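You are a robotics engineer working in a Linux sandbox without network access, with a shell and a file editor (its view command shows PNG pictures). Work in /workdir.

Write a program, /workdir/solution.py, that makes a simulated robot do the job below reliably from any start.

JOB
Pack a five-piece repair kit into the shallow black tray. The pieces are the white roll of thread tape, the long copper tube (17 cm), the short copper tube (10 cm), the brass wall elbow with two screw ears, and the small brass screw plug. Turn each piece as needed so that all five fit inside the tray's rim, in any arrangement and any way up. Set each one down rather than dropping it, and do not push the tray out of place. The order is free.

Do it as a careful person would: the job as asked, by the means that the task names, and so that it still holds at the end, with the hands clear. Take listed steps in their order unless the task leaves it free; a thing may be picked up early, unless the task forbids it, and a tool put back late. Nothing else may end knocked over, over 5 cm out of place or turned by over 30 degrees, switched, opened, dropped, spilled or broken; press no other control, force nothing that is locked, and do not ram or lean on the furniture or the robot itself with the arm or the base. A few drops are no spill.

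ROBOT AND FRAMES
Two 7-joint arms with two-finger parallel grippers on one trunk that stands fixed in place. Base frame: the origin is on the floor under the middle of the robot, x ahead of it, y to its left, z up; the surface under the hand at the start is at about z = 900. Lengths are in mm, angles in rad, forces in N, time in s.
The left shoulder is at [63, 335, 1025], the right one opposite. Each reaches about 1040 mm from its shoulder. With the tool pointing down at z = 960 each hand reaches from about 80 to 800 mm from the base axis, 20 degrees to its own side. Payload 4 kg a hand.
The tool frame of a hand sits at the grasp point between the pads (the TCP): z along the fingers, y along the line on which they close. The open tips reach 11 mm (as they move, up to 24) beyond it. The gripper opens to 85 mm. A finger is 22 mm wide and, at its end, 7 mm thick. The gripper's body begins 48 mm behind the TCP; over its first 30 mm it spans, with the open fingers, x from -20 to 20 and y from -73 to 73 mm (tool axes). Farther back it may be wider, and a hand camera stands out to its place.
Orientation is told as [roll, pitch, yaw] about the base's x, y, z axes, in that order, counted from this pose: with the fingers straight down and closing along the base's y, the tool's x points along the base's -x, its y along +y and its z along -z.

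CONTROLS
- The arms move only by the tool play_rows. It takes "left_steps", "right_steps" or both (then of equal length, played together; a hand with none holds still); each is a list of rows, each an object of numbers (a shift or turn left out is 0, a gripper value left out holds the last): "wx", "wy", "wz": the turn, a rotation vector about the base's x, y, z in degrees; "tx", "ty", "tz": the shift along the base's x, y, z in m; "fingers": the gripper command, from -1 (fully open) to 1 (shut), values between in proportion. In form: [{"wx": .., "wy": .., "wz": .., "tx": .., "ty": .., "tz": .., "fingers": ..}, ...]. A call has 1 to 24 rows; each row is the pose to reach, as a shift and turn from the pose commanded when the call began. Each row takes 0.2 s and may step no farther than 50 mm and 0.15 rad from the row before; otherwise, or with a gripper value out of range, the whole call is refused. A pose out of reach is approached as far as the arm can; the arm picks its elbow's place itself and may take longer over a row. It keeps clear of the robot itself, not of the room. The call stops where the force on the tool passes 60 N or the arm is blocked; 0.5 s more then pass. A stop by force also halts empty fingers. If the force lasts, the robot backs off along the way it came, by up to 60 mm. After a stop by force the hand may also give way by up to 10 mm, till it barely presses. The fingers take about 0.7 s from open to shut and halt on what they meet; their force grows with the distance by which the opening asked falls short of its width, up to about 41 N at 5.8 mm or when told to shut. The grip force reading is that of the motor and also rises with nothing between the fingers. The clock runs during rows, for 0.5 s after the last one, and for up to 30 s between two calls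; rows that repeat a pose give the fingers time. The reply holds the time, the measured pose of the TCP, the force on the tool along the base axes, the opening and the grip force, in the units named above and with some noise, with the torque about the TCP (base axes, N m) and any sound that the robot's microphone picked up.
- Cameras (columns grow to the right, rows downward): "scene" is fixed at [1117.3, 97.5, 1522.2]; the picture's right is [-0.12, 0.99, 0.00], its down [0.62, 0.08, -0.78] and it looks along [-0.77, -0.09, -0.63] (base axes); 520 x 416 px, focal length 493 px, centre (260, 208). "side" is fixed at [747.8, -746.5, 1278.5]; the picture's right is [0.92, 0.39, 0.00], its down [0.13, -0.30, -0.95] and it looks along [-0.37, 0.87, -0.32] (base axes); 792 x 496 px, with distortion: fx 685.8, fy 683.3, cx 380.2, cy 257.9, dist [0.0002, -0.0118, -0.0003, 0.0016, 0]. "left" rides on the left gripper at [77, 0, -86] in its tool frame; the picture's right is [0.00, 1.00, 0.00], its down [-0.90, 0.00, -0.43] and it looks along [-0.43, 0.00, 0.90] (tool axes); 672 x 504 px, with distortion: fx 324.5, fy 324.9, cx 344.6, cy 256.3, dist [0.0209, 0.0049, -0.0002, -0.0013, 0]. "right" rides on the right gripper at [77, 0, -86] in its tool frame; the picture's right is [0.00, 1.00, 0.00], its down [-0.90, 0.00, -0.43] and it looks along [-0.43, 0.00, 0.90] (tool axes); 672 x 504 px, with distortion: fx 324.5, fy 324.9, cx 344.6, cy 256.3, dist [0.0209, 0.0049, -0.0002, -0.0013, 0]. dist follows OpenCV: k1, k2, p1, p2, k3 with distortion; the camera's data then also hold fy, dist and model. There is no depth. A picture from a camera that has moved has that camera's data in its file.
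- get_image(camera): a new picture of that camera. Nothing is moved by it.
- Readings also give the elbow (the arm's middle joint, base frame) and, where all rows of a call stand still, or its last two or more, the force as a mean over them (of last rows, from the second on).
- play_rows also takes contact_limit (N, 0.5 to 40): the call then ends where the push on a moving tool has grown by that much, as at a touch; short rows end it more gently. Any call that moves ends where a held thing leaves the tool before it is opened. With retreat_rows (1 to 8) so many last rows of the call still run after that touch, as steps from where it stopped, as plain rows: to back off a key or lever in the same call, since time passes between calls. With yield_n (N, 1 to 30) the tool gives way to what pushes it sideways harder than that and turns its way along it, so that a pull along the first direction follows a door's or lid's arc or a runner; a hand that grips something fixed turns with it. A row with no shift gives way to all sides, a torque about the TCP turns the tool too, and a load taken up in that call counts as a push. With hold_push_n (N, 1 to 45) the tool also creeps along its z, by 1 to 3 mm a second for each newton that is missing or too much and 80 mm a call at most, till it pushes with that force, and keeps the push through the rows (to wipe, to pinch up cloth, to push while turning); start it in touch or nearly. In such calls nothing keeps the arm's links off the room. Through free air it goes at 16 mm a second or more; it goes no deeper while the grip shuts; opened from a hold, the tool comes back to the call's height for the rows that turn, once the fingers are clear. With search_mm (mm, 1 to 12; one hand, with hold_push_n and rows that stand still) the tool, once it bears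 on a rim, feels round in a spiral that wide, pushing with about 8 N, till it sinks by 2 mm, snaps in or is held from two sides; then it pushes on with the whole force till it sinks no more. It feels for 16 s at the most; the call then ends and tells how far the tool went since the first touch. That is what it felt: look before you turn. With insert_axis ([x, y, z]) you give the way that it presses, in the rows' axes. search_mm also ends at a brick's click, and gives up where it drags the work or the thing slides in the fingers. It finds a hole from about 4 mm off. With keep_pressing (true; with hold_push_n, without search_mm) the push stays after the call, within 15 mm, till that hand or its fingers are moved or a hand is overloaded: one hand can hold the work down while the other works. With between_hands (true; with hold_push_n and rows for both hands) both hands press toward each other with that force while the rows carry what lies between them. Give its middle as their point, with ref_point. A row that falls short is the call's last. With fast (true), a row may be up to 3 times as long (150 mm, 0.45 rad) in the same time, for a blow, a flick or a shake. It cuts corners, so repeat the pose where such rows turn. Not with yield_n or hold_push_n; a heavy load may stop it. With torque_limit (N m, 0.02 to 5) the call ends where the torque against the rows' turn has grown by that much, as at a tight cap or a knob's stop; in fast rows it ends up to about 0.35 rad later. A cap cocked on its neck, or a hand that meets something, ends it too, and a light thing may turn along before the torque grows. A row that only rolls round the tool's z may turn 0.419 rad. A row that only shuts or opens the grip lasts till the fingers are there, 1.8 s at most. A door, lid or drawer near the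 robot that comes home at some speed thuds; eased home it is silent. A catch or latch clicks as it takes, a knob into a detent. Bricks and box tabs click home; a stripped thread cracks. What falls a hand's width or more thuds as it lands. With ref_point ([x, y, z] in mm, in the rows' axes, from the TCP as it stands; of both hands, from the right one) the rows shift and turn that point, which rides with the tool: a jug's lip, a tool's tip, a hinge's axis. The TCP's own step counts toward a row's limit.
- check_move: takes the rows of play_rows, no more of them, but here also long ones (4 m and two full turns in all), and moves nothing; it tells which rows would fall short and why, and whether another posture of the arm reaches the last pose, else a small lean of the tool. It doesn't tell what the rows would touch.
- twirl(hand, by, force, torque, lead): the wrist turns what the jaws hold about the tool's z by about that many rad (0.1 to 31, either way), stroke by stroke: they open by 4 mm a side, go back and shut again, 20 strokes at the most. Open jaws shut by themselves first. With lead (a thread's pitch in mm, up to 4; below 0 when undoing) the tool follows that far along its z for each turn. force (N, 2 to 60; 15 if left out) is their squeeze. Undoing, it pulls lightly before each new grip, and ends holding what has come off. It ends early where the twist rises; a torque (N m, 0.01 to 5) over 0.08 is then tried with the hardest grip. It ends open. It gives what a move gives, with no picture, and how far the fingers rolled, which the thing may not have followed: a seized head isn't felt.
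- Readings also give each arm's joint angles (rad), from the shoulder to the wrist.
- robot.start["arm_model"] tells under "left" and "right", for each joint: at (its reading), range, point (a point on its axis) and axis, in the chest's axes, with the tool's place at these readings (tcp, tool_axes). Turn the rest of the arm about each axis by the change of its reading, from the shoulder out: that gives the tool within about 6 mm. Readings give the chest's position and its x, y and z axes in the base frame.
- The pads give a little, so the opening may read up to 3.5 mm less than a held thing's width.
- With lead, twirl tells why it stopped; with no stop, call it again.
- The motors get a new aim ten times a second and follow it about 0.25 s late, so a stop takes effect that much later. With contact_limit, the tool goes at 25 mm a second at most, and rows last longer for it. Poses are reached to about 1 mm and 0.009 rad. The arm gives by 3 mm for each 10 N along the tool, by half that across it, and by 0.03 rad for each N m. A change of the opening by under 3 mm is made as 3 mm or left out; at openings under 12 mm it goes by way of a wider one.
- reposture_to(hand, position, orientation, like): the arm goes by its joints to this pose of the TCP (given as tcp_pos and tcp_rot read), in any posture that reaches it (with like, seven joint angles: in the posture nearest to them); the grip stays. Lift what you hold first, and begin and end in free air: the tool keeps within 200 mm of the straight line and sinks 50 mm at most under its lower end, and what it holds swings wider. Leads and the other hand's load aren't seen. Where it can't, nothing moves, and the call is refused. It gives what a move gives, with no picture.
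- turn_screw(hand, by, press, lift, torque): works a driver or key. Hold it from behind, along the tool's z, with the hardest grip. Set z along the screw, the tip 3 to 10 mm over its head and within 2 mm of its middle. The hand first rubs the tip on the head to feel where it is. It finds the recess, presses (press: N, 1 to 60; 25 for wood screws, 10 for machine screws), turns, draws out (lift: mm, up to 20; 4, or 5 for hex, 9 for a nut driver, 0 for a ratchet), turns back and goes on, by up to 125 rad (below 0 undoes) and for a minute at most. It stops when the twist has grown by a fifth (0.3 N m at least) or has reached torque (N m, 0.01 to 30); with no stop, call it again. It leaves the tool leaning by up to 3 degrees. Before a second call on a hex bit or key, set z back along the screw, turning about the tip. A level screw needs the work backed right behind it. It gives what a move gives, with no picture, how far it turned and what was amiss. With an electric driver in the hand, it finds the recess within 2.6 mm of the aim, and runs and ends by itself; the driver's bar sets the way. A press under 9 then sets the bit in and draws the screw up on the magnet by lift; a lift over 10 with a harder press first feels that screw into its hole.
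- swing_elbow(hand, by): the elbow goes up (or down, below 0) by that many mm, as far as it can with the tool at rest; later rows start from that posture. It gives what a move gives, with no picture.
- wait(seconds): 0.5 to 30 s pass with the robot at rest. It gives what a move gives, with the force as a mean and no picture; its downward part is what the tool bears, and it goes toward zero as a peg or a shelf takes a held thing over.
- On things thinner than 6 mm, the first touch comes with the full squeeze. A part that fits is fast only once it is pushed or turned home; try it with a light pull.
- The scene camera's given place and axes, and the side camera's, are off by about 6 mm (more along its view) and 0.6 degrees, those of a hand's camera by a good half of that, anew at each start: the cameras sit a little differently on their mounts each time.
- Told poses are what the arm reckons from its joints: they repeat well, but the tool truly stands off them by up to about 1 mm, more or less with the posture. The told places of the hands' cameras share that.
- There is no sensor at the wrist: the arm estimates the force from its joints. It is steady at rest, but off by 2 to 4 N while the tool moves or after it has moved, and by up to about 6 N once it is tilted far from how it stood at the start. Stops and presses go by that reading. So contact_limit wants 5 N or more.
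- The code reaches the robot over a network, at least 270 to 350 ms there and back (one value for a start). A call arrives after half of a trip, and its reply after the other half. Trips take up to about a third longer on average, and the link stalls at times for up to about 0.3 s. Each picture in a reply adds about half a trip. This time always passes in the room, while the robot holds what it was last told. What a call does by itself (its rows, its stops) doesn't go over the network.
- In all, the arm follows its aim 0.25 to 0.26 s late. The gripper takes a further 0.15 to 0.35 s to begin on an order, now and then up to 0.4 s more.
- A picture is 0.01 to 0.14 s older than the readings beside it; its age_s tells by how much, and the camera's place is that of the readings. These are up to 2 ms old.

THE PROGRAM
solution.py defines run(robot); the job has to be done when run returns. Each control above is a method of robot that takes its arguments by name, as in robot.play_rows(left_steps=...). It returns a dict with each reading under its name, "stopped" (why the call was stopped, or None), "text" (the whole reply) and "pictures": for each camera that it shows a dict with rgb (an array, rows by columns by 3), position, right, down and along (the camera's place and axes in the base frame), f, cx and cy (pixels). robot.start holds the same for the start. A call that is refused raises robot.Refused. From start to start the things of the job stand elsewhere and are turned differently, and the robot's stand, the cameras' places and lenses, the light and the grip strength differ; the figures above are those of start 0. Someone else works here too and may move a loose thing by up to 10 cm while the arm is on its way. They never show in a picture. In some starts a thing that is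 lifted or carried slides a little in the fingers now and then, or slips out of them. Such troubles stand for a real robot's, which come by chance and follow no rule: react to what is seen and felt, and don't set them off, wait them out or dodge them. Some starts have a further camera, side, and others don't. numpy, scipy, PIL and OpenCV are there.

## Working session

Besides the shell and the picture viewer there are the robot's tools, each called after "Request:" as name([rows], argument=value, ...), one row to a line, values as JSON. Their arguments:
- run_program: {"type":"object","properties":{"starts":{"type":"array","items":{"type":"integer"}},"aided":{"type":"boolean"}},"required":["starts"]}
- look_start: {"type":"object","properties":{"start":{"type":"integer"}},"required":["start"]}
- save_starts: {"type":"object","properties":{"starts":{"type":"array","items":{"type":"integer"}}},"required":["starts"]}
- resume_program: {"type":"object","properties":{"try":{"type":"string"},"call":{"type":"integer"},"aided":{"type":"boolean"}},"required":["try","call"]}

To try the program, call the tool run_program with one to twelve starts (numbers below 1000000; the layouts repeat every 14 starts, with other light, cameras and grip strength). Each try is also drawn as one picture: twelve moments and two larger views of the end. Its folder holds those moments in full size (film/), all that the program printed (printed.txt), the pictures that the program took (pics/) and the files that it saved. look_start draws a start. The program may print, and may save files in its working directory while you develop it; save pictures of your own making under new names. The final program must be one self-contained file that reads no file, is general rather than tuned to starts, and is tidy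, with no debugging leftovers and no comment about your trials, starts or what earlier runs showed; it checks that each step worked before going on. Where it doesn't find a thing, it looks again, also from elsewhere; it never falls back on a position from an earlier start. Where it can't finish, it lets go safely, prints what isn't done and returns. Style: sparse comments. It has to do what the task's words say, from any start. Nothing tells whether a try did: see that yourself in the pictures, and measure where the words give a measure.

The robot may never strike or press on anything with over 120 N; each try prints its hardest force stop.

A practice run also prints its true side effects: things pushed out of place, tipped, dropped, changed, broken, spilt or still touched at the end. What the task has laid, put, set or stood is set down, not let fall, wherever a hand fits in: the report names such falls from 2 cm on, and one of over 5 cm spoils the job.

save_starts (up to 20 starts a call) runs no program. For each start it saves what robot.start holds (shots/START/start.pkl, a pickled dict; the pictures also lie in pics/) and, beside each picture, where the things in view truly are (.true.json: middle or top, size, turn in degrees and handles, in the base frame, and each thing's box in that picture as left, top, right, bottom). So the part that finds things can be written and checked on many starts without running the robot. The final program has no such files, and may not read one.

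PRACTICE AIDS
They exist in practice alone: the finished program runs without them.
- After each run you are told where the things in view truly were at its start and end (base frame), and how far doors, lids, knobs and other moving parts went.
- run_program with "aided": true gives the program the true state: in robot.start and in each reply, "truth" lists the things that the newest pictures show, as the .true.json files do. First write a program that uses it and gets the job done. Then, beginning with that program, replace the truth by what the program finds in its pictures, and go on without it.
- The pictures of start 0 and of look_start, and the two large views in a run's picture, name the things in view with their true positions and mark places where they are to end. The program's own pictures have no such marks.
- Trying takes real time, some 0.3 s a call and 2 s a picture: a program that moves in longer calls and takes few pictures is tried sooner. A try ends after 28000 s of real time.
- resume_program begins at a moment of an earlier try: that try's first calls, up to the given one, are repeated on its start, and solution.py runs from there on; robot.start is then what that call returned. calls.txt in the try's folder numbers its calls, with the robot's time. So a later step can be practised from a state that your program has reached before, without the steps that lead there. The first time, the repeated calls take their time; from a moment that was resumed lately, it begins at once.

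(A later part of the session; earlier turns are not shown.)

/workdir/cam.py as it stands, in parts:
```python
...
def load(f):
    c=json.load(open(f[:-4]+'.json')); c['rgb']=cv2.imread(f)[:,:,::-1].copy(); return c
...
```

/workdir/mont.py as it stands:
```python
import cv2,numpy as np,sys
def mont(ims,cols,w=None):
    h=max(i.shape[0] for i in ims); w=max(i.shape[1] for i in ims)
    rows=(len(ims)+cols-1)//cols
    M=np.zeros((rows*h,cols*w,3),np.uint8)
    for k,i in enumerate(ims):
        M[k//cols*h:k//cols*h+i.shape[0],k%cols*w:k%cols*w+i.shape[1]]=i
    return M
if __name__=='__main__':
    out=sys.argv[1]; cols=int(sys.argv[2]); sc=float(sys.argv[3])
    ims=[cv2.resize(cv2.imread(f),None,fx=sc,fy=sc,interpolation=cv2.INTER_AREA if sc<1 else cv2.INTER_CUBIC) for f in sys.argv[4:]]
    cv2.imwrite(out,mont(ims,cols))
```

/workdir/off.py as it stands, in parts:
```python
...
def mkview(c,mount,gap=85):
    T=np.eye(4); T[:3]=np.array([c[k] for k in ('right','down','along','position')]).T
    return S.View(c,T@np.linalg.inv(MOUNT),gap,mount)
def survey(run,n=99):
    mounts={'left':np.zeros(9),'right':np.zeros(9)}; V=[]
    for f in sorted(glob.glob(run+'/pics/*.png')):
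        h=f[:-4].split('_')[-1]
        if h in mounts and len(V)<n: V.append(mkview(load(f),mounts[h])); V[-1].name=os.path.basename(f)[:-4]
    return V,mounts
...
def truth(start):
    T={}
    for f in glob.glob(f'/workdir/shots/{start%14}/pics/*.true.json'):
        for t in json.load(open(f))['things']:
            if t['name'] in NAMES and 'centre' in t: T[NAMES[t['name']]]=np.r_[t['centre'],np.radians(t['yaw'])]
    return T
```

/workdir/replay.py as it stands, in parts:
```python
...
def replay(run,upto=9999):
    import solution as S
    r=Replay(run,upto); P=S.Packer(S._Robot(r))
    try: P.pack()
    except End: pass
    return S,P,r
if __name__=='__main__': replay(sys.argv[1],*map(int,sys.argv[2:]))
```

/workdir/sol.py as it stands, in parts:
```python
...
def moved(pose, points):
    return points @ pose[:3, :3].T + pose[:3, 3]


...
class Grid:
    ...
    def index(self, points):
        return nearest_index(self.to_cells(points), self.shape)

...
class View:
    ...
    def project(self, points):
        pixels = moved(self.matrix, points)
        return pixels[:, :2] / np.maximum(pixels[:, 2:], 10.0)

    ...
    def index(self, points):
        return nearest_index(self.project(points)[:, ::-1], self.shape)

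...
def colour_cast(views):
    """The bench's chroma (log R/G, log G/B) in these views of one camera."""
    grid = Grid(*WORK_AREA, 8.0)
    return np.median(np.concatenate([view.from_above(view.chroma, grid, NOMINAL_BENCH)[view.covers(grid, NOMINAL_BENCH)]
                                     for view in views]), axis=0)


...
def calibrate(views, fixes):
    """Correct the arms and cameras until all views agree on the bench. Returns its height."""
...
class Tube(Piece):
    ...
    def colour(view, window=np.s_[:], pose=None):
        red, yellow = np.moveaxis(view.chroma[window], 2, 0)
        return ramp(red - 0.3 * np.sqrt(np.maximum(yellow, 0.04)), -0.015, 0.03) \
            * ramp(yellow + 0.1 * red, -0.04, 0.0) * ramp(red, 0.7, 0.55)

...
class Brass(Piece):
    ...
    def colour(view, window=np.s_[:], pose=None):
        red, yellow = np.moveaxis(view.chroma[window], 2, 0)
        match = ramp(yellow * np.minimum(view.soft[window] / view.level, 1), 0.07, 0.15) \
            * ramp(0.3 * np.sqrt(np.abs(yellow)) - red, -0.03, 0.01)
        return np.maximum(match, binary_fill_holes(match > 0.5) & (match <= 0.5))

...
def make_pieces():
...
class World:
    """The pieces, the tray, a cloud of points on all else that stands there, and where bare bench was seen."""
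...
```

```bash
cd /workdir; cat > v1.py <<'EOF'
import sys,cv2,numpy as np,io,contextlib,pickle
from replay import *
from mont import mont
def grab(run,upto):
    """all take_in calls of a run with the state before each"""
    import solution as S, copy
    out=[]; f=S.World.take_in
    def g(self,pairs,more=()):
        before=[(p.pose,p.found) for p in self.pieces]; tb=self.tray.pose; f(self,pairs,more)
        if len(pairs)==1: out.append(dict(n=S._N[0],views=pairs[0],before=before,tray0=tb,tray=self.tray.pose,after=[(p.pose,p.found,p.leans) for p in self.pieces],bench=self.bench,T=dict(S._T)))
    S.World.take_in=g; S._N[0]=0
    with contextlib.redirect_stdout(io.StringIO()): replay(run,upto)
    S.World.take_in=f
    return out
if __name__=='__main__':
    for run in sys.argv[1:]: pickle.dump(grab(run,9999),open(run+'/looks.pkl','wb'))
EOF
(python3 v1.py runs/008_start1 runs/008_start6 &  python3 v1.py runs/008_start4 runs/008_start11; wait)
cat > v2.py <<'EOF'
import sys,cv2,numpy as np,pickle,solution as S
from mont import mont
P=S.make_pieces(); ims=[]
for a in sys.argv[1:]:
    run,n=a.split(':'); L=[l for l in pickle.load(open(f'runs/{run}/looks.pkl','rb')) if l['n']==int(n)][0]; v=L['views'][0]
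    c=v.project(L['tray'][None,:3,3])[0].astype(int); w=np.s_[max(c[1]-160,0):c[1]+160,max(c[0]-160,0):c[0]+160]; o=np.array([w[1].start,w[0].start]); sc=1.4
    for im in (v.rgb[w][:,:,::-1],cv2.cvtColor((S.Tube.colour(v,w)*255).astype(np.uint8),cv2.COLOR_GRAY2BGR)):
        im=cv2.resize(im,None,fx=sc,fy=sc,interpolation=cv2.INTER_CUBIC); ims.append(im)
    for p,(q,f,l) in list(zip(P,L['after']))[:2]:
        cv2.polylines(im,[cv2.convexHull(((v.project(S.moved(q,p.corners))-o+.5)*sc-.5).round().astype(np.int32))],True,(0,0,255))
cv2.imwrite('pics/m1.png',mont(ims[::2]+ims[1::2],len(ims)//2))
EOF
python3 v2.py 008_start1:253 008_start4:171 008_start11:202
```

```text
Traceback (most recent call last):
  File "/workdir/v1.py", line 16, in <module>
    for run in sys.argv[1:]: pickle.dump(grab(run,9999),open(run+'/looks.pkl','wb'))
                                         ~~~~^^^^^^^^^^
  File "/workdir/v1.py", line 12, in grab
    with contextlib.redirect_stdout(io.StringIO()): replay(run,upto)
                                                    ~~~~~~^^^^^^^^^^
  File "/workdir/replay.py", line 24, in replay
    r=Replay(run,upto); P=S.Packer(S._Robot(r))
  File "/workdir/replay.py", line 8, in __init__
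    s.start,s.rec=pickle.load(open(glob.glob(run+'/**/rec.pkl',recursive=True)[0],'rb')); s.k=0; s.upto=upto
                                   ~~~~~~~~~~~~~~~~~~~~~~~~~~~~~~~~~~~~~~~~~~~^^^
IndexError: list index out of range
Traceback (most recent call last):
  File "/workdir/v1.py", line 16, in <module>
    for run in sys.argv[1:]: pickle.dump(grab(run,9999),open(run+'/looks.pkl','wb'))
                                         ~~~~^^^^^^^^^^
  File "/workdir/v1.py", line 12, in grab
    with contextlib.redirect_stdout(io.StringIO()): replay(run,upto)
                                                    ~~~~~~^^^^^^^^^^
  File "/workdir/replay.py", line 24, in replay
    r=Replay(run,upto); P=S.Packer(S._Robot(r))
  File "/workdir/replay.py", line 8, in __init__
    s.start,s.rec=pickle.load(open(glob.glob(run+'/**/rec.pkl',recursive=True)[0],'rb')); s.k=0; s.upto=upto
                                   ~~~~~~~~~~~~~~~~~~~~~~~~~~~~~~~~~~~~~~~~~~~^^^
IndexError: list index out of range
Traceback (most recent call last):
  File "/workdir/v2.py", line 5, in <module>
    run,n=a.split(':'); L=[l for l in pickle.load(open(f'runs/{run}/looks.pkl','rb')) if l['n']==int(n)][0]; v=L['views'][0]
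                                                  ~~~~^^^^^^^^^^^^^^^^^^^^^^^^^^^^^^
FileNotFoundError: [Errno 2] No such file or directory: 'runs/008_start1/looks.pkl'
```

View /workdir/pics/m1.png

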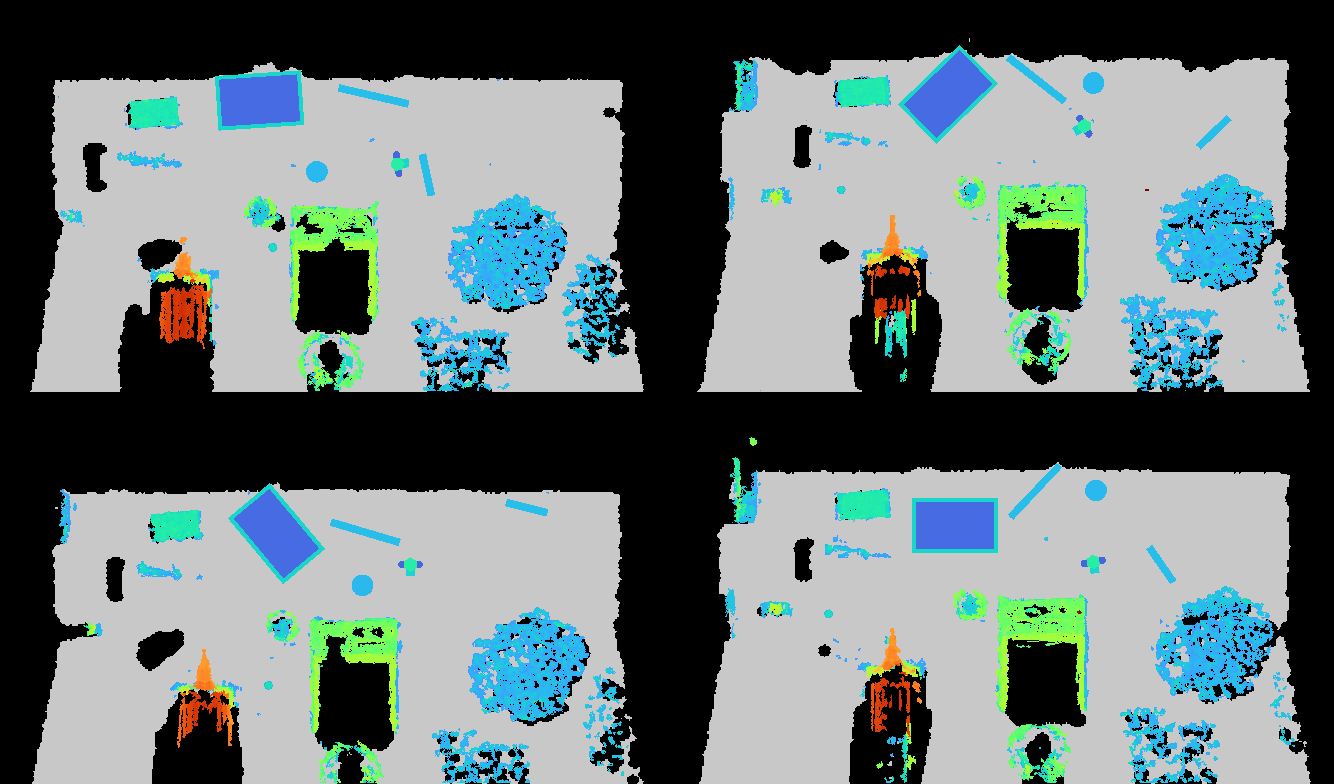

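```bash
cd /workdir; ls -la runs/008_start1 | head -20; ls; head -5 runs/008_start1/calls.txt | cut -c1-400; tail -2 runs/008_start1/printed.txt; cat runs/008_start1/pics/003_left.json | head -c 900
```

```text
total 1692
drwxr-xr-x  4 agent agent    4096 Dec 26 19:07 .
drwxr-xr-x 14 agent agent    4096 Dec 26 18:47 ..
-rw-r--r--  1 agent agent    6061 Jan  1  1970 calls.txt
drwxr-xr-x  2 agent agent    4096 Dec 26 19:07 film
-rw-r--r--  1 agent agent 1607380 Jan  1  1970 film.png
drwxr-xr-x  2 agent agent   12288 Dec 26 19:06 pics
-rw-r--r--  1 agent agent   12354 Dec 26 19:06 printed.txt
-rw-r--r--  1 agent agent   71860 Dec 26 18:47 solution.py
build.sh
cam.py
debug.py
mont.py
off.py
pics
replay.py
runs
shots
sol.py
solution.py
src
start0
t1.py
t10.py
t11.py
t12.py
t2.py
t3.py
t4.py
t5.py
t6.py
t7.py
t8.py
t9.py
tab.py
v1.py
v2.py
xlib.py
1 3.8 s play_rows
2 4.2 s get_image
3 5.6 s play_rows
4 6.0 s get_image
5 7.2 s play_rows
Not done: short tube not seen lying in the tray.
real 1105 cpu 47 {'play_rows': 867, 'get_image': 181}cat: runs/008_start1/pics/003_left.json: No such file or directory
```

```bash
cd /workdir; cat > data.py <<'EOF'
from off import *
def views(run,wanted,gaps={}):
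    calls=[int(l.split()[0]) for l in open(run+'/calls.txt') if 'get_image' in l]
    F=[f for f in sorted(glob.glob(run+'/pics/*.png')) if not os.path.basename(f).startswith('000')]
    hand=lambda f:f[:-4].split('_')[-1]
    if not os.path.exists(run+'/cal.pkl'):
        m={'left':np.zeros(9),'right':np.zeros(9)}; fs=[run+'/pics/000_left.png',run+'/pics/000_right.png']+F[:12]
        V=[mkview(load(f),m[hand(f)]) for f in fs]; b=S.calibrate(V,list(m.values()))
        pickle.dump((m,b,{h:S.colour_cast([v for v in V if v.fix is m[h]]) for h in m}),open(run+'/cal.pkl','wb'))
    m,b,cast=pickle.load(open(run+'/cal.pkl','rb')); out=[]
    for n in wanted:
        f=F[calls.index(n)]; v=mkview(load(f),m[hand(f)],gaps.get(n,85)); v.chroma-=cast[hand(f)]; v.name=f; out.append(v)
    return out,b
EOF
cat > v2.py <<'EOF'
from data import *
import sys
ims=[]
for a in sys.argv[1:]:
    run,n=a.split(':'); (v,),b=views('runs/'+run,[int(n)]); T=truth(int(run.split('start')[1]))
    c=v.project(T['tray'][None,:3])[0].astype(int); w=np.s_[max(c[1]-160,0):c[1]+160,max(c[0]-160,0):c[0]+160]; sc=1.4
    for im in (v.rgb[w][:,:,::-1],cv2.cvtColor((S.Tube.colour(v,w)*255).astype(np.uint8),cv2.COLOR_GRAY2BGR)):
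        im=cv2.resize(im,None,fx=sc,fy=sc,interpolation=cv2.INTER_CUBIC); ims.append(im)
cv2.imwrite('pics/m1.png',mont(ims[::2]+ims[1::2],len(ims)//2))
EOF
python3 v2.py 008_start1:253 008_start4:171 008_start11:202
```

```text
(no output)
```

View /workdir/pics/m1.png

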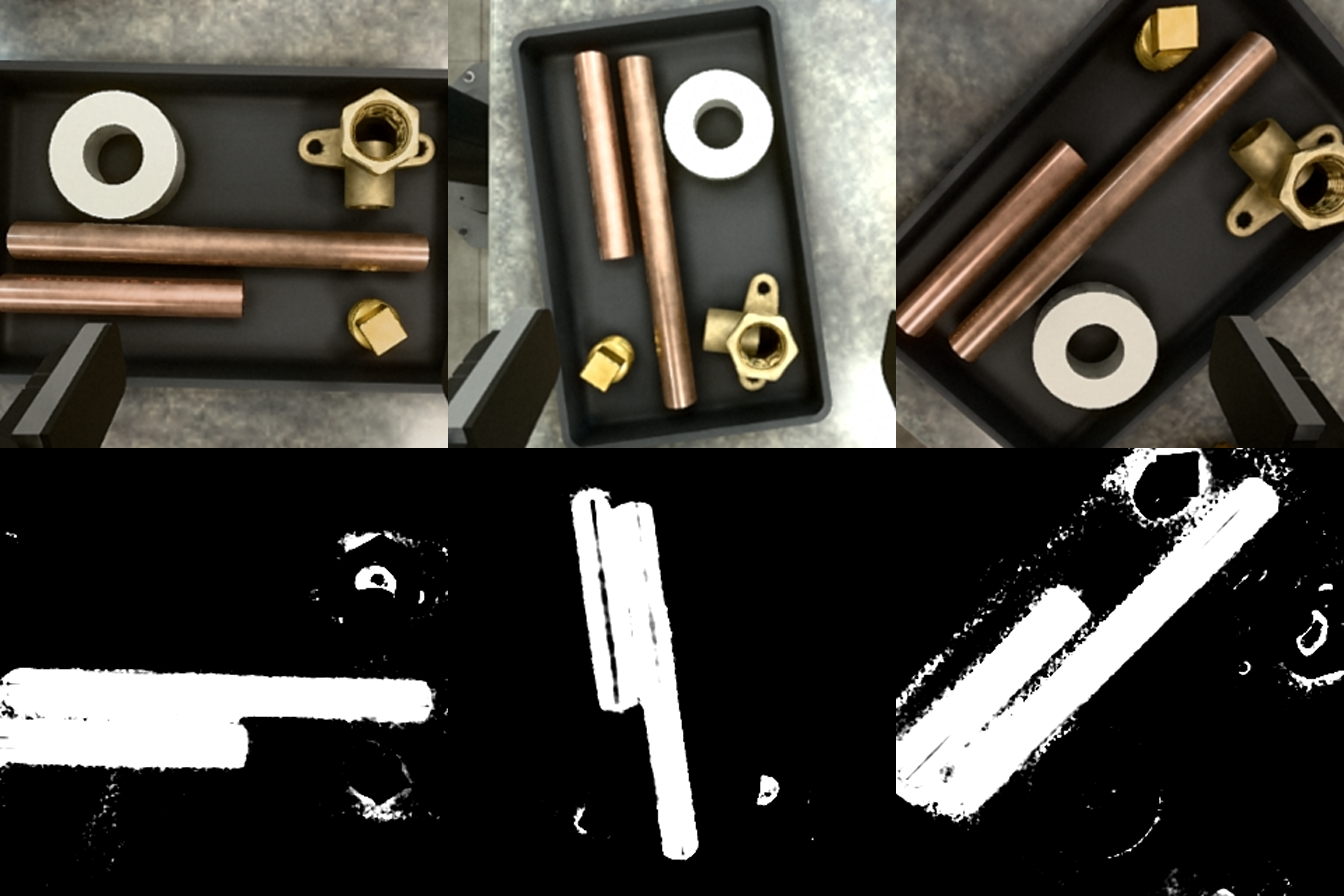

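```bash
cd /workdir && wc -l src/*.py debug.py && cat src/a_head.py src/b_view.py src/c_things.py
```

```text
  105 src/a_head.py
  219 src/b_view.py
  290 src/c_things.py
  170 src/d_world.py
  128 src/e_arm.py
  181 src/f_plan.py
  331 src/g_job.py
   69 debug.py
 1493 total
"""Pack the five pieces of the repair kit into the black tray.

Lengths are in mm, angles in rad. Poses of things are 4 x 4 matrices in the base frame.
"""
import functools
import itertools
from dataclasses import dataclass

import cv2
import numpy as np
from scipy.ndimage import binary_fill_holes
from scipy.optimize import least_squares, minimize
from scipy.spatial import ConvexHull, cKDTree
from scipy.spatial.transform import Rotation

NOMINAL_BENCH = 900.0
TOOL_DOWN = np.diag([-1.0, 1.0, -1.0])
CAMERA, SIGHT = np.array([77.0, 0.0, -86.0]), np.array([-0.43, 0.0, 0.9])


class Setback(Exception):
    """A step didn't work out."""


# ---------------------------------------------------------------- geometry

def frame(position=(0, 0, 0), rotvec=(0, 0, 0)):
    pose = np.eye(4)
    pose[:3, :3] = cv2.Rodrigues(np.array(rotvec, float))[0]
    pose[:3, 3] = position
    return pose


def flat_frame(x, y, z, yaw):
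    return frame((x, y, z), (0, 0, yaw))


def tool_frame(aim):
    """The tool's pose for (x, y, z, yaw, pitch); pitch leans the fingers to the camera's side."""
    pose = flat_frame(*aim[:4]) @ frame(rotvec=(0, aim[4], 0))
    pose[:3, :3] = pose[:3, :3] @ TOOL_DOWN
    return pose


def raised(aim, by):
    return aim + np.array([0, 0, by, 0, 0])


def moved(pose, points):
    return points @ pose[:3, :3].T + pose[:3, 3]


def heading(vector):
    return np.arctan2(vector[1], vector[0])


def wrapped(angle, period=2 * np.pi):
    return (angle + period / 2) % period - period / 2


def box(xs, ys, zs):
    return np.array(list(itertools.product(xs, ys, zs)), float)


def ring(radius, z, sides=24, phase=0.0):
    angles = phase + np.arange(sides) * 2 * np.pi / sides
    return np.c_[radius * np.cos(angles), radius * np.sin(angles), np.full(sides, z)]


def prism(radius, z0, z1, sides=24, phase=0.0):
    return np.r_[ring(radius, z0, sides, phase), ring(radius, z1, sides, phase)]


def skin(parts, spacing):
    """Points spread over the surfaces of convex parts."""
    points = []
    for part in parts:
        for a, b, c in part[ConvexHull(part).simplices]:
            n = int(np.linalg.norm([b - a, c - a, c - b], axis=1).max() / spacing) + 1
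            i, j = np.triu_indices(n + 1)
            points.append(a + np.outer(i, b - a) / n + np.outer(j - i, c - a) / n)
    points = np.concatenate(points)
    return points[np.unique(np.round(points / spacing * 1.5), axis=0, return_index=True)[1]]


def tip_depth(gap):
    """How far the fingertips reach beyond the TCP."""
    return np.sqrt(57.5 ** 2 - (gap / 2 - 5.5) ** 2) - 33.0


def finger_parts(gap):
    y, tip = gap / 2, tip_depth(gap)
    parts = [box((-11, 11), (y, y + 7), (tip - 38, tip)),
             box((-11, 11), (y, y + 13), (tip - 44, tip - 6)),
             np.r_[box((-14, 14), (y, y + 13), [tip - 39]), box((-14, 14), (y, y + 32), [tip - 47])],
             np.r_[box((-19, 19), (y, y + 32), [tip - 47]), box((-20, 20), (2, 66 + y / 6), (-80, -98))]]
    return parts + [part * (1, -1, 1) for part in parts] + [box((-20, 20), (-38, 38), (-100, -49))]


@functools.lru_cache(None)
def hand_points(gap):
    wrist = [prism(40, -330, -98, 12), box((-56, -35), (-19, 19), (-126, -84)),
             box((35, 102), (-16, 16), (-126, -80)), box((30, 80), (-50, 50), (-180, -124))]
    fingers = finger_parts(gap)
    return np.r_[skin(fingers[:2] + fingers[4:6], 4.0), skin(fingers, 9.0), np.concatenate(fingers), skin(wrist, 18.0)]


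# ---------------------------------------------------------------- pictures

class Grid:
    """A level raster; its rows run along x and its columns along y."""

    def __init__(self, low, high, cell):
        self.low, self.cell = np.array(low, float), cell
        self.shape = tuple(np.ceil((np.array(high) - self.low) / cell).astype(int))

    def to_world(self, cells):
        return self.low + np.asarray(cells) * self.cell

    def to_cells(self, points):
        return (points[..., :2] - self.low) / self.cell

    def index(self, points):
        return nearest_index(self.to_cells(points), self.shape)

    def paint(self, image, points, value):
        fill_hull(image, self.to_cells(points)[:, ::-1], float(value))


def nearest_index(cells, shape):
    return tuple(np.clip(cells[..., k] + 0.5, 0, shape[k] - 1).astype(int) for k in (0, 1))


WORK_AREA = ((160, -800), (1100, 800))


class View:
    """A hand camera's picture, freed of distortion.

    fix is shared by all views of one arm: the arm's offset (3), the camera's shift (3) and turn (3).
    slack is this view's own shift and turn.
    """

    def __init__(self, picture, tool, gap, fix):
        self.told_tool, self.gap, self.fix, self.slack = tool, gap, fix, np.zeros(6)
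        self.told = np.eye(4)
        self.told[:3] = np.array([picture[k] for k in ('right', 'down', 'along', 'position')]).T
        self.lens = np.array([[picture['f'], 0, picture['cx']],
                              [0, picture.get('fy', picture['f']), picture['cy']], [0, 0, 1]])
        dist = np.array(picture.get('dist', np.zeros(5)), float)
        self.shape = picture['rgb'].shape[:2]
        maps = cv2.initUndistortRectifyMap(self.lens, dist, None, self.lens, self.shape[::-1], cv2.CV_32FC1)
        self.rgb = cv2.remap(picture['rgb'], *maps, cv2.INTER_CUBIC, borderMode=cv2.BORDER_REPLICATE)
        self.gray = cv2.cvtColor(self.rgb, cv2.COLOR_RGB2GRAY).astype(np.float32)
        self.soft = cv2.GaussianBlur(self.gray, (0, 0), 0.7)
        self.chroma = -np.diff(np.log(cv2.GaussianBlur(self.rgb.astype(np.float32), (0, 0), 0.7) + 10), axis=2)
        self.place()
        self.level = np.percentile(self.soft[self.clear], 80)

    def corrected(self, fix, slack):
        tool = frame(fix[:3]) @ self.told_tool @ frame(slack[:3], slack[3:])
        return tool, tool @ np.linalg.inv(self.told_tool) @ self.told @ frame(fix[3:6], fix[6:])

    def place(self):
        """Take over the corrections and mask the fingers."""
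        self.tool, self.pose = self.corrected(self.fix, self.slack)
        self.matrix = self.lens @ np.linalg.inv(self.pose)[:3]
        hand = self.silhouette([moved(self.tool, part) for part in finger_parts(self.gap)])
        self.clear = cv2.dilate(hand, disc(3)) == 0
        self.clear[:4] = self.clear[-4:] = self.clear[:, :4] = self.clear[:, -4:] = False

    def project(self, points):
        pixels = moved(self.matrix, points)
        return pixels[:, :2] / np.maximum(pixels[:, 2:], 10.0)

    def rays(self, pixels):
        return np.c_[pixels, np.ones(len(pixels))] @ np.linalg.inv(self.lens).T

    def index(self, points):
        return nearest_index(self.project(points)[:, ::-1], self.shape)

    def distance(self, points):
        return np.linalg.norm(points - self.pose[:3, 3], axis=-1)

    def silhouette(self, parts):
        mask = np.zeros(self.shape, np.uint8)
        for part in parts:
            fill_hull(mask, self.project(part), 1)
        return mask

    def from_above(self, image, grid, z, border=0):
        """The image as it falls on the level z."""
        cells = np.array([[0, grid.cell, grid.low[0]], [grid.cell, 0, grid.low[1]], [0, 0, z], [0, 0, 1]])
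        return cv2.warpPerspective(image, self.matrix @ cells, grid.shape[::-1], borderValue=border,
                                   flags=cv2.INTER_LINEAR | cv2.WARP_INVERSE_MAP)

    def covers(self, grid, z):
        return self.from_above(self.clear.view(np.uint8), grid, z) > 0

    def texture(self, grid, z):
        """Fine detail on the level z, and where that is in sight."""
        image = self.from_above(self.soft, grid, z)
        detail = cv2.GaussianBlur(image, (0, 0), 0.7) - cv2.GaussianBlur(image, (0, 0), 2.5)
        return detail, cv2.erode(self.covers(grid, z).astype(np.uint8), disc(4)) > 0


def colour_cast(views):
    """The bench's chroma (log R/G, log G/B) in these views of one camera."""
    grid = Grid(*WORK_AREA, 8.0)
    return np.median(np.concatenate([view.from_above(view.chroma, grid, NOMINAL_BENCH)[view.covers(grid, NOMINAL_BENCH)]
                                     for view in views]), axis=0)


def disc(radius):
    return cv2.getStructuringElement(cv2.MORPH_ELLIPSE, (2 * radius + 1, 2 * radius + 1))


def fill_hull(image, pixels, value):
    corners = np.round(np.clip(pixels, -20000, 20000) * 16).astype(np.int32)
    cv2.fillConvexPoly(image, cv2.convexHull(corners), value, shift=4)


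def hit_level(camera, rays, z):
    rays = rays @ camera[:3, :3].T
    return camera[:3, 3] + rays * ((z - camera[2, 3]) / rays[:, 2:])


def match_texture(a, b, reach, half=14):
    """Cells of two (detail, in sight) rasters that show the same spots."""
    both = cv2.erode((a[1] & b[1]).astype(np.uint8), np.ones((2 * half + 1,) * 2), borderValue=0)
    edge = half + reach
    both[:edge] = both[-edge - 1:] = both[:, :edge] = both[:, -edge - 1:] = 0
    found = []
    for r, c in np.argwhere(both[::20, ::20]) * 20:
        fit = cv2.matchTemplate(b[0][r - edge:r + edge + 1, c - edge:c + edge + 1],
                                a[0][r - half:r + half + 1, c - half:c + half + 1], cv2.TM_CCOEFF_NORMED)
        i, j = np.unravel_index(fit.argmax(), fit.shape)
        if fit[i, j] < 0.6 or not (0 < i < 2 * reach and 0 < j < 2 * reach):
            continue
        slope = np.array([fit[i + 1, j] - fit[i - 1, j], fit[i, j + 1] - fit[i, j - 1]]) / 2
        twist = (fit[i + 1, j + 1] + fit[i - 1, j - 1] - fit[i + 1, j - 1] - fit[i - 1, j + 1]) / 4
        curve = np.array([[2 * fit[i, j] - fit[i + 1, j] - fit[i - 1, j], -twist],
                          [-twist, 2 * fit[i, j] - fit[i, j + 1] - fit[i, j - 1]]])
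        if np.linalg.eigvalsh(curve)[0] > 0.08:
            found.append([(r, c), (r + i - reach, c + j - reach) + np.linalg.solve(curve, slope)])
    return np.array(found).reshape(-1, 2, 2)


def calibrate(views, fixes):
    """Correct the arms and cameras until all views agree on the bench. Returns its height."""
    grid = Grid(*WORK_AREA, 1.25)
    arm_of = [next(k for k, fix in enumerate(fixes) if fix is view.fix) for view in views]
    spread = np.r_[np.tile([1.5, 1.5, 0.5, 3, 3, 3, 0.006, 0.006, 0.006], len(fixes)),
                   np.tile([0.4, 0.4, 0.4, 0.001, 0.001, 0.001], len(views)), 1.5]

    def unpack(x):
        x = x * spread
        return x[:9 * len(fixes)].reshape(-1, 9), x[9 * len(fixes):-1].reshape(-1, 6), NOMINAL_BENCH + x[-1]

    def misfit(x):
        fix, slack, level = unpack(x)
        ends = np.empty((len(rays), 2))
        for view, arm, own, rows in zip(views, arm_of, slack, rows_of):
            ends[rows] = hit_level(view.corrected(fix[arm], own)[1], rays[rows], level)[:, :2]
        gaps = (ends[::2] - ends[1::2]).ravel() / tolerance
        return np.r_[np.sign(gaps) * np.sqrt(np.log1p(gaps ** 2)), x]

    state, bench = np.zeros(len(spread)), NOMINAL_BENCH
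    for reach, tolerance in ((16, 2.0), (4, 0.5)):
        textures = [view.texture(grid, bench) for view in views]
        rays, source = [], []
        for pair in itertools.combinations(range(len(views)), 2):
            spots = grid.to_world(match_texture(textures[pair[0]], textures[pair[1]], reach))
            if len(spots) >= 8:
                spots = np.dstack([spots, np.full((len(spots), 2), bench)])[::len(spots) // 60 + 1]
                rays.append(np.hstack([views[k].rays(views[k].project(spots[:, n])) for n, k in enumerate(pair)]))
                source += pair * len(spots)
        if not rays:
            break
        rays = np.concatenate(rays).reshape(-1, 3)
        rows_of = [np.flatnonzero(np.array(source) == k) for k in range(len(views))]
        state = least_squares(misfit, state, max_nfev=15, ftol=1e-4).x
        fix, slack, bench = unpack(state)
        for shared, new in zip(fixes, fix):
            shared[:] = new
        for view, own in zip(views, slack):
            view.slack = own
            view.place()
    return bench


def stereo_points(a, b):
    """Surface points seen in two views that were taken side by side."""
    if (b.pose[:3, 3] - a.pose[:3, 3]) @ a.pose[:3, 0] < 0:
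        a, b = b, a
    base = b.pose[:3, 3] - a.pose[:3, 3]
    right = base / np.linalg.norm(base)
    down = np.cross(a.pose[:3, 2], right)
    down /= np.linalg.norm(down)
    axes = np.array([right, down, np.cross(right, down)])
    span = 144
    lens = a.lens + np.array([[0, 0, span], [0, 0, 0], [0, 0, 0]])
    size = (a.shape[1] + span, a.shape[0])
    details, masks = [], []
    for view in (a, b):
        warp = lens @ axes @ view.pose[:3, :3] @ np.linalg.inv(view.lens)
        image = cv2.warpPerspective(np.sqrt(view.gray), warp, size, borderMode=cv2.BORDER_REPLICATE)
        details.append(cv2.GaussianBlur(image, (0, 0), 0.7) - cv2.GaussianBlur(image, (0, 0), 3))
        masks.append(cv2.warpPerspective(view.clear.astype(np.uint8), warp, size, flags=cv2.INTER_NEAREST))
    matcher = cv2.StereoSGBM_create(0, span, 5, 200, 2000, disp12MaxDiff=1, uniquenessRatio=10,
                                    speckleWindowSize=60, speckleRange=1, mode=cv2.STEREO_SGBM_MODE_HH4)
    shift = matcher.compute(*[np.clip(128 + 60 * d, 0, 255).astype(np.uint8) for d in details]) / np.float32(16)
    rows, columns = np.indices(shift.shape, np.float32)
    other, in_sight = [cv2.remap(image, columns - shift, rows, cv2.INTER_LINEAR) for image in (details[1], masks[1])]
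    left, right = [cv2.Sobel(d, cv2.CV_32F, 1, 0, scale=1 / 8) for d in (details[0], other)]
    agreement = cv2.blur(left * right, (7, 7)) / (cv2.blur(left ** 2 + right ** 2, (7, 7)) / 2 + 1e-4)
    good = (shift > 4) & (masks[0] > 0) & (in_sight > 0) & (agreement > 0.6)
    finer = cv2.blur((left + right) * (other - details[0]), (7, 7)) / (cv2.blur((left + right) ** 2, (7, 7)) / 2 + 1e-4)
    shift += np.clip(finer, -0.5, 0.5)
    patches = np.where(good, shift * 16, -16).astype(np.int16)
    cv2.filterSpeckles(patches, -16, 120, 16)
    good = patches > 0
    rays = np.c_[columns[good], rows[good], np.ones(good.sum())] @ np.linalg.inv(lens).T
    return a.pose[:3, 3] + rays @ axes * (lens[0, 0] * np.linalg.norm(base) / shift[good])[:, None]


# ---------------------------------------------------------------- the pieces and the tray

SLIDE = (0, 1, 5)
FREE = (0, 1, 2, 3, 4, 5)


def ramp(values, low, high):
    return np.clip((values - low) / (high - low), 0, 1)


def climb(score, pose, freedoms, step, size, axes=np.eye(3), rounds=2):
    """Raise score(pose) by the shifts (0-2) and turns (3-5) along axes that freedoms names."""
    def varied(x):
        change = np.zeros(6)
        change[list(freedoms)] = x
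        new = frame(pose[:3, 3] + axes @ change[:3], axes @ change[3:] / size)
        new[:3, :3] = new[:3, :3] @ pose[:3, :3]
        return new

    best = np.zeros(len(freedoms))
    for k in range(rounds):
        simplex = np.r_[[best], best + np.eye(len(best)) * step * (-0.5) ** k]
        best = minimize(lambda x: -score(varied(x)), best, method='Nelder-Mead',
                        options=dict(initial_simplex=simplex, xatol=step / 25, fatol=np.inf)).x
    return varied(best)


def template_peaks(image, grid, templates, count, apart):
    """The best (x, y, yaw) for templates, given as {yaw: kernel}."""
    responses = np.array([cv2.filter2D(image, -1, kernel, borderType=cv2.BORDER_CONSTANT)
                          for kernel in templates.values()])
    best, peaks = responses.max(axis=0), []
    while len(peaks) < count and best.max() > 0:
        row, column = np.unravel_index(best.argmax(), best.shape)
        peaks.append((*grid.to_world((row, column)), list(templates)[responses[:, row, column].argmax()]))
        cv2.circle(best, (int(column), int(row)), int(apart / grid.cell), 0, -1)
    return peaks


def bar_template(length, width, yaw, border, cell):
    """Responds with 1 to a rectangle that has an empty border."""
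    half = int((np.hypot(length, width) / 2 + 1.5 * border) / cell)
    x, y = np.mgrid[-half:half + 1, -half:half + 1] * cell
    outside = np.maximum(np.abs(x * np.cos(yaw) + y * np.sin(yaw)) - length / 2,
                         np.abs(y * np.cos(yaw) - x * np.sin(yaw)) - width / 2)
    inner, outer = (outside < 0) & (outside > -2 * border), (outside >= 0) & (outside < border)
    return (inner / inner.sum() - outer / outer.sum()).astype(np.float32)


def mosaic(views, images, grid, z):
    weights = [view.covers(grid, z) for view in views]
    total = sum(view.from_above(image, grid, z) * weight for view, image, weight in zip(views, images, weights))
    return (total / np.maximum(sum(weights), 1)).astype(np.float32)


class Piece:
    """A rigid piece made of convex parts. Its origin is its centre of mass.

    pose is where it was last seen, and found tells that it is still believed to be there.
    """
    grip_offsets = (0,)
    beyond_ends = ()

    def __init__(self, name, parts, centre=(0, 0, 0)):
        self.name = name
        self.parts = [part - centre for part in parts]
        self.corners = np.concatenate(self.parts)
        self.points = np.r_[self.corners, skin(self.parts, 2.0)]
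        self.sparse = np.r_[self.corners, skin(self.parts, 4.0)]
        self.size = np.linalg.norm(self.corners, axis=1).max()
        self.rests = [np.eye(4)]
        self.pose, self.found, self.leans = None, False, False
        self.set_down, self.tries = False, 0

    def height_of_origin(self, pose):
        return -(self.corners @ pose[2, :3]).min()

    def laid(self, rest, x, y, yaw, support):
        return flat_frame(x, y, support + self.height_of_origin(rest), yaw) @ rest

    def parts_at(self, pose):
        return [moved(pose, part) for part in self.parts]

    def draw(self, view, pose, corner, shape):
        mask = np.zeros(shape, np.uint8)
        for part in self.parts_at(pose):
            fill_hull(mask, view.project(part) - corner, 1)
        return mask


class Evidence:
    """What some views show round a piece's likely pose; the pixels of other pieces don't count."""

    def __init__(self, piece, views, pose, others=()):
        self.piece, self.windows = piece, []
        points, ranked = moved(pose, piece.sparse), []
        for view in views:
            taken = view.silhouette([part for other in others for part in other.parts_at(other.pose)])
            counts = view.clear & (cv2.dilate(taken, disc(2)) == 0)
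            share, scale = counts[view.index(points)].mean(), view.lens[0, 0] / view.distance(pose[:3, 3])
            if share > 0.2 and scale > 0.5:
                ranked.append((share, scale, counts, view))
        ranked = sorted(ranked, key=lambda entry: -entry[0] ** 3 * entry[1])[:4]
        self.in_sight, self.scale = ranked[0][:2] if ranked else (0.0, 0.0)
        for _, scale, counts, view in ranked:
            rows, columns = view.index(points)
            corner = np.maximum(np.array([columns.min(), rows.min()]) - int(30 * scale), 0)
            window = np.s_[corner[1]:rows.max() + int(30 * scale), corner[0]:columns.max() + int(30 * scale)]
            counts = counts[window].astype(np.float32)
            self.windows.append((view, corner, piece.colour(view, window, pose).astype(np.float32) * counts, counts, scale))

    def overlap(self, pose, border=None):
        """Intersection over union of outline and colour, within border mm of the outline."""
        common = union = 1e-6
        for view, corner, match, counts, scale in self.windows:
            mask = self.piece.draw(view, pose, corner, match.shape)
            near = None if border is None else cv2.dilate(mask, disc(int(border * scale)))
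            both = masked_sum(match, mask)
            common += both
            union += masked_sum(counts, mask) + masked_sum(match, near) - both
        return common / union if union > 20 else 0.0

    def quality(self, pose):
        """The overlap, less the colour found where the piece has to have ended."""
        surplus = [np.mean([sample(match, view.project(moved(pose, end)) - corner).mean()
                            for view, corner, match, *_ in self.windows] or [0]) for end in self.piece.beyond_ends]
        return self.overlap(pose, border=8) - 0.5 * max(surplus, default=0)

    def fit(self, pose, freedoms=SLIDE, step=3.0, **options):
        def agreement(candidate):
            masks = [self.piece.draw(view, candidate, corner, match.shape) for view, corner, match, *_ in self.windows]
            return sum(masked_sum(gain, mask) for gain, mask in zip(gains, masks))

        gains = [2 * match - counts for _, _, match, counts, _ in self.windows]
        return climb(agreement, pose, freedoms, step, self.piece.size, **options)


def masked_sum(image, mask):
    return float(image.sum()) if mask is None else cv2.mean(image, mask)[0] * cv2.countNonZero(mask)


class Tube(Piece):
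    grip_offsets = (0, -25, 25)

    def __init__(self, name, length):
        super().__init__(name, [prism(8, -length / 2, length / 2, 16)[:, [2, 0, 1]]])
        self.length = length
        self.beyond_ends = [box(side * (length / 2 + np.arange(10, 26, 4)), (-3, 0, 3), [0]) for side in (-1, 1)]

    @staticmethod
    def colour(view, window=np.s_[:], pose=None):
        red, yellow = np.moveaxis(view.chroma[window], 2, 0)
        return ramp(red - 0.3 * np.sqrt(np.maximum(yellow, 0.04)), -0.015, 0.03) \
            * ramp(yellow + 0.1 * red, -0.04, 0.0) * ramp(red, 0.7, 0.55)

    def guesses(self, views, grid, bench):
        templates = {yaw: bar_template(self.length, 16, yaw, 8, grid.cell) for yaw in np.arange(36) * np.pi / 36}
        image = mosaic(views, [self.colour(view) for view in views], grid, bench + 10)
        return template_peaks(image, grid, templates, 4, 20)


class Brass(Piece):
    def __init__(self, name, parts, centre, width):
        super().__init__(name, parts, centre)
        self.width = width
        self.rests = resting_poses(self.corners)

    @staticmethod
    def colour(view, window=np.s_[:], pose=None):
        red, yellow = np.moveaxis(view.chroma[window], 2, 0)
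        match = ramp(yellow * np.minimum(view.soft[window] / view.level, 1), 0.07, 0.15) \
            * ramp(0.3 * np.sqrt(np.abs(yellow)) - red, -0.03, 0.01)
        return np.maximum(match, binary_fill_holes(match > 0.5) & (match <= 0.5))

    def guesses(self, views, grid, bench):
        templates = {0.0: bar_template(self.width, self.width, 0, self.width / 2, grid.cell)}
        image = mosaic(views, [self.colour(view) for view in views], grid, bench + 14)
        return template_peaks(image, grid, templates, 4, 20)


def resting_poses(points):
    """The turns that lay a body stably on a face of its hull; the first leaves it upright."""
    hull = ConvexHull(points)
    downs = [np.array([0.0, 0.0, -1.0])]
    for face in hull.equations[np.argsort(-hull.equations[:, 3])]:
        down = face[:3]
        below_centre = -face[3] * down
        stable = (hull.equations[:, :3] @ below_centre + hull.equations[:, 3]).max() < 0.01
        if stable and max(down @ known for known in downs) < np.cos(0.45):
            downs.append(down)
    return [frame(rotvec=Rotation.align_vectors([(0, 0, -1)], [down])[0].as_rotvec()) for down in downs]


class Tape(Piece):
    """Seen by its white upper face."""

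    def __init__(self, name):
        super().__init__(name, [prism(25, -7.5, 7.5, 32)])
        self.circles = ring(25, 7.5, 48), ring(11.5, 7.5), ring(18, 7.5)

    def draw(self, view, pose, corner, shape):
        mask = np.zeros(shape, np.uint8)
        for circle, value in zip(self.circles, (1, 0)):
            fill_hull(mask, view.project(moved(pose, circle)) - corner, value)
        return mask

    def colour(self, view, window, pose):
        levels = sample(view.soft * view.clear, view.project(moved(pose, self.circles[2])))
        white = max(np.percentile(levels, 70), 1.0)
        return ramp(np.abs(view.soft[window] / white - 1), 0.16, 0.06) \
            * ramp(np.abs(view.chroma[window]).max(axis=2), 0.16, 0.10)

    def guesses(self, views, grid, bench):
        radius = np.hypot(*np.mgrid[-16:17, -16:17]) * grid.cell
        zones = (radius > 14) & (radius < 23), radius < 9, (radius > 27) & (radius < 32)
        image = mosaic(views, [view.soft for view in views], grid, bench + 16)
        face, hole, around = [cv2.filter2D(image, -1, (zone / zone.sum()).astype(np.float32)) for zone in zones]
        darkest = cv2.erode(cv2.blur(image, (2, 2)), zones[0].astype(np.uint8))
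        response = np.minimum(face - hole, face - around) - 0.5 * (face - darkest) + 20
        return template_peaks(response, grid, {0.0: np.ones((1, 1))}, 4, 20)


def sample(image, pixels):
    return cv2.remap(image, pixels[None].astype(np.float32), None, cv2.INTER_LINEAR)[0]


def make_pieces():
    ears = np.r_[prism(7.6, 0, 3.5, 16) + (22, 0, 0), prism(7.6, 0, 3.5, 16) - (22, 0, 0)]
    boss = np.r_[ring(10, 1), ring(13.5, 25)]
    socket = prism(9.7, 0, 26, 16)[:, [0, 2, 1]] + (0, 0, 11.5)
    hexagon = prism(16, 25, 31.5, 6, np.pi / 2)
    elbow = Brass('elbow', [ears, boss, socket, hexagon], (0, 2.5, 14), 36)
    plug = Brass('plug', [prism(9.5, 0, 14), box((-6.5, 6.5), (-6.5, 6.5), (14, 26))], (0, 0, 11.4), 20)
    return [Tube('long tube', 170), Tube('short tube', 100), Tape('tape'), elbow, plug]


class Tray:
    """Its origin is the middle of its underside, with x along the long side."""
    INNER, LIP, OUTER = np.array([95.0, 57.5]), np.array([97.9, 60.4]), np.array([102.0, 64.5])
    FLOOR, RIM = 4.0, 22.0

    def __init__(self):
        self.pose, self.found = None, False
        along = [np.arange(-half + 10, half - 9, 3.0) for half in self.LIP]
        self.lip = np.array([(u, side * self.LIP[1], self.RIM) for side in (-1, 1) for u in along[0]]
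                            + [(side * self.LIP[0], v, self.RIM) for side in (-1, 1) for v in along[1]])
        self.outward = np.c_[np.trunc(self.lip[:, :2] / self.LIP), np.zeros(len(self.lip))]

    def beyond_wall(self, points):
        """How far points lie outside the floor's edge."""
        corner = np.abs(moved(np.linalg.inv(self.pose), np.atleast_2d(points))[:, :2]) - (self.INNER - 4)
        return np.linalg.norm(np.maximum(corner, 0), axis=1) + np.minimum(corner.max(axis=1), 0) - 4

    def steps(self, view, pose, offsets):
        """Per lip point: the rises in brightness between probes that lie offsets outside it, and if they show."""
        pixels = view.project(moved(pose, np.concatenate([self.lip + self.outward * k for k in offsets])))
        levels = np.log(sample(view.soft, pixels).reshape(len(offsets), -1) + 8)
        in_sight = sample(view.clear.view(np.uint8), pixels).reshape(len(offsets), -1).all(axis=0)
        return np.tanh(2.5 * np.diff(levels, axis=0)) * in_sight, in_sight

    def fit(self, views, pose, reach):
        """The pose refined within reach, the contrast of its rim and the share of that in sight."""
        def rim_contrast(candidate):
            lip, outer = np.hstack([self.steps(view, candidate, (-1.3, 2, 5.4))[0] for view in views])
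            return np.sum(lip + 0.5 * outer + np.maximum(np.minimum(lip, outer), 0))

        def lip_contrast(candidate):
            return sum(self.steps(view, candidate, (-0.7, 0.7))[0].sum() for view in views)

        shares = np.array([self.steps(view, pose, (0,))[1].mean() for view in views])
        offsets = np.array([np.linalg.norm(view.pose[:2, 3] - pose[:2, 3]) for view in views])
        best = np.argsort(offsets / 500 - shares)[:4]
        views = [views[k] for k in best]
        if reach:
            shifts = np.arange(-reach, reach + 1, 2.0)
            starts = sorted((pose @ flat_frame(u, v, 0, turn * reach / 300)
                             for u in shifts for v in shifts for turn in (-1, 0, 1)), key=rim_contrast)[-4:]
            pose = max((climb(rim_contrast, start, SLIDE, 1.0, 100.0) for start in starts), key=rim_contrast)
        near = moved(pose, self.lip)
        pose = climb(lambda p: lip_contrast(p) - 2 * np.mean((moved(p, self.lip) - near) ** 2), pose, SLIDE, 0.6, 100.0)
        return pose, rim_contrast(pose) / max(shares[best].sum() * len(self.lip), 30), shares.max()

    def guesses(self, views, bench):
        grid = Grid(*WORK_AREA, 4.0)
        darkness = [ramp(view.soft / view.level, 0.65, 0.35) for view in views]
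        templates = {yaw: bar_template(*2 * self.OUTER, yaw, 14, grid.cell) for yaw in np.arange(60) * np.pi / 60}
        peaks = template_peaks(mosaic(views, darkness, grid, bench + 18), grid, templates, 4, 25)
        return [flat_frame(x, y, bench, yaw) for x, y, yaw in peaks]
```

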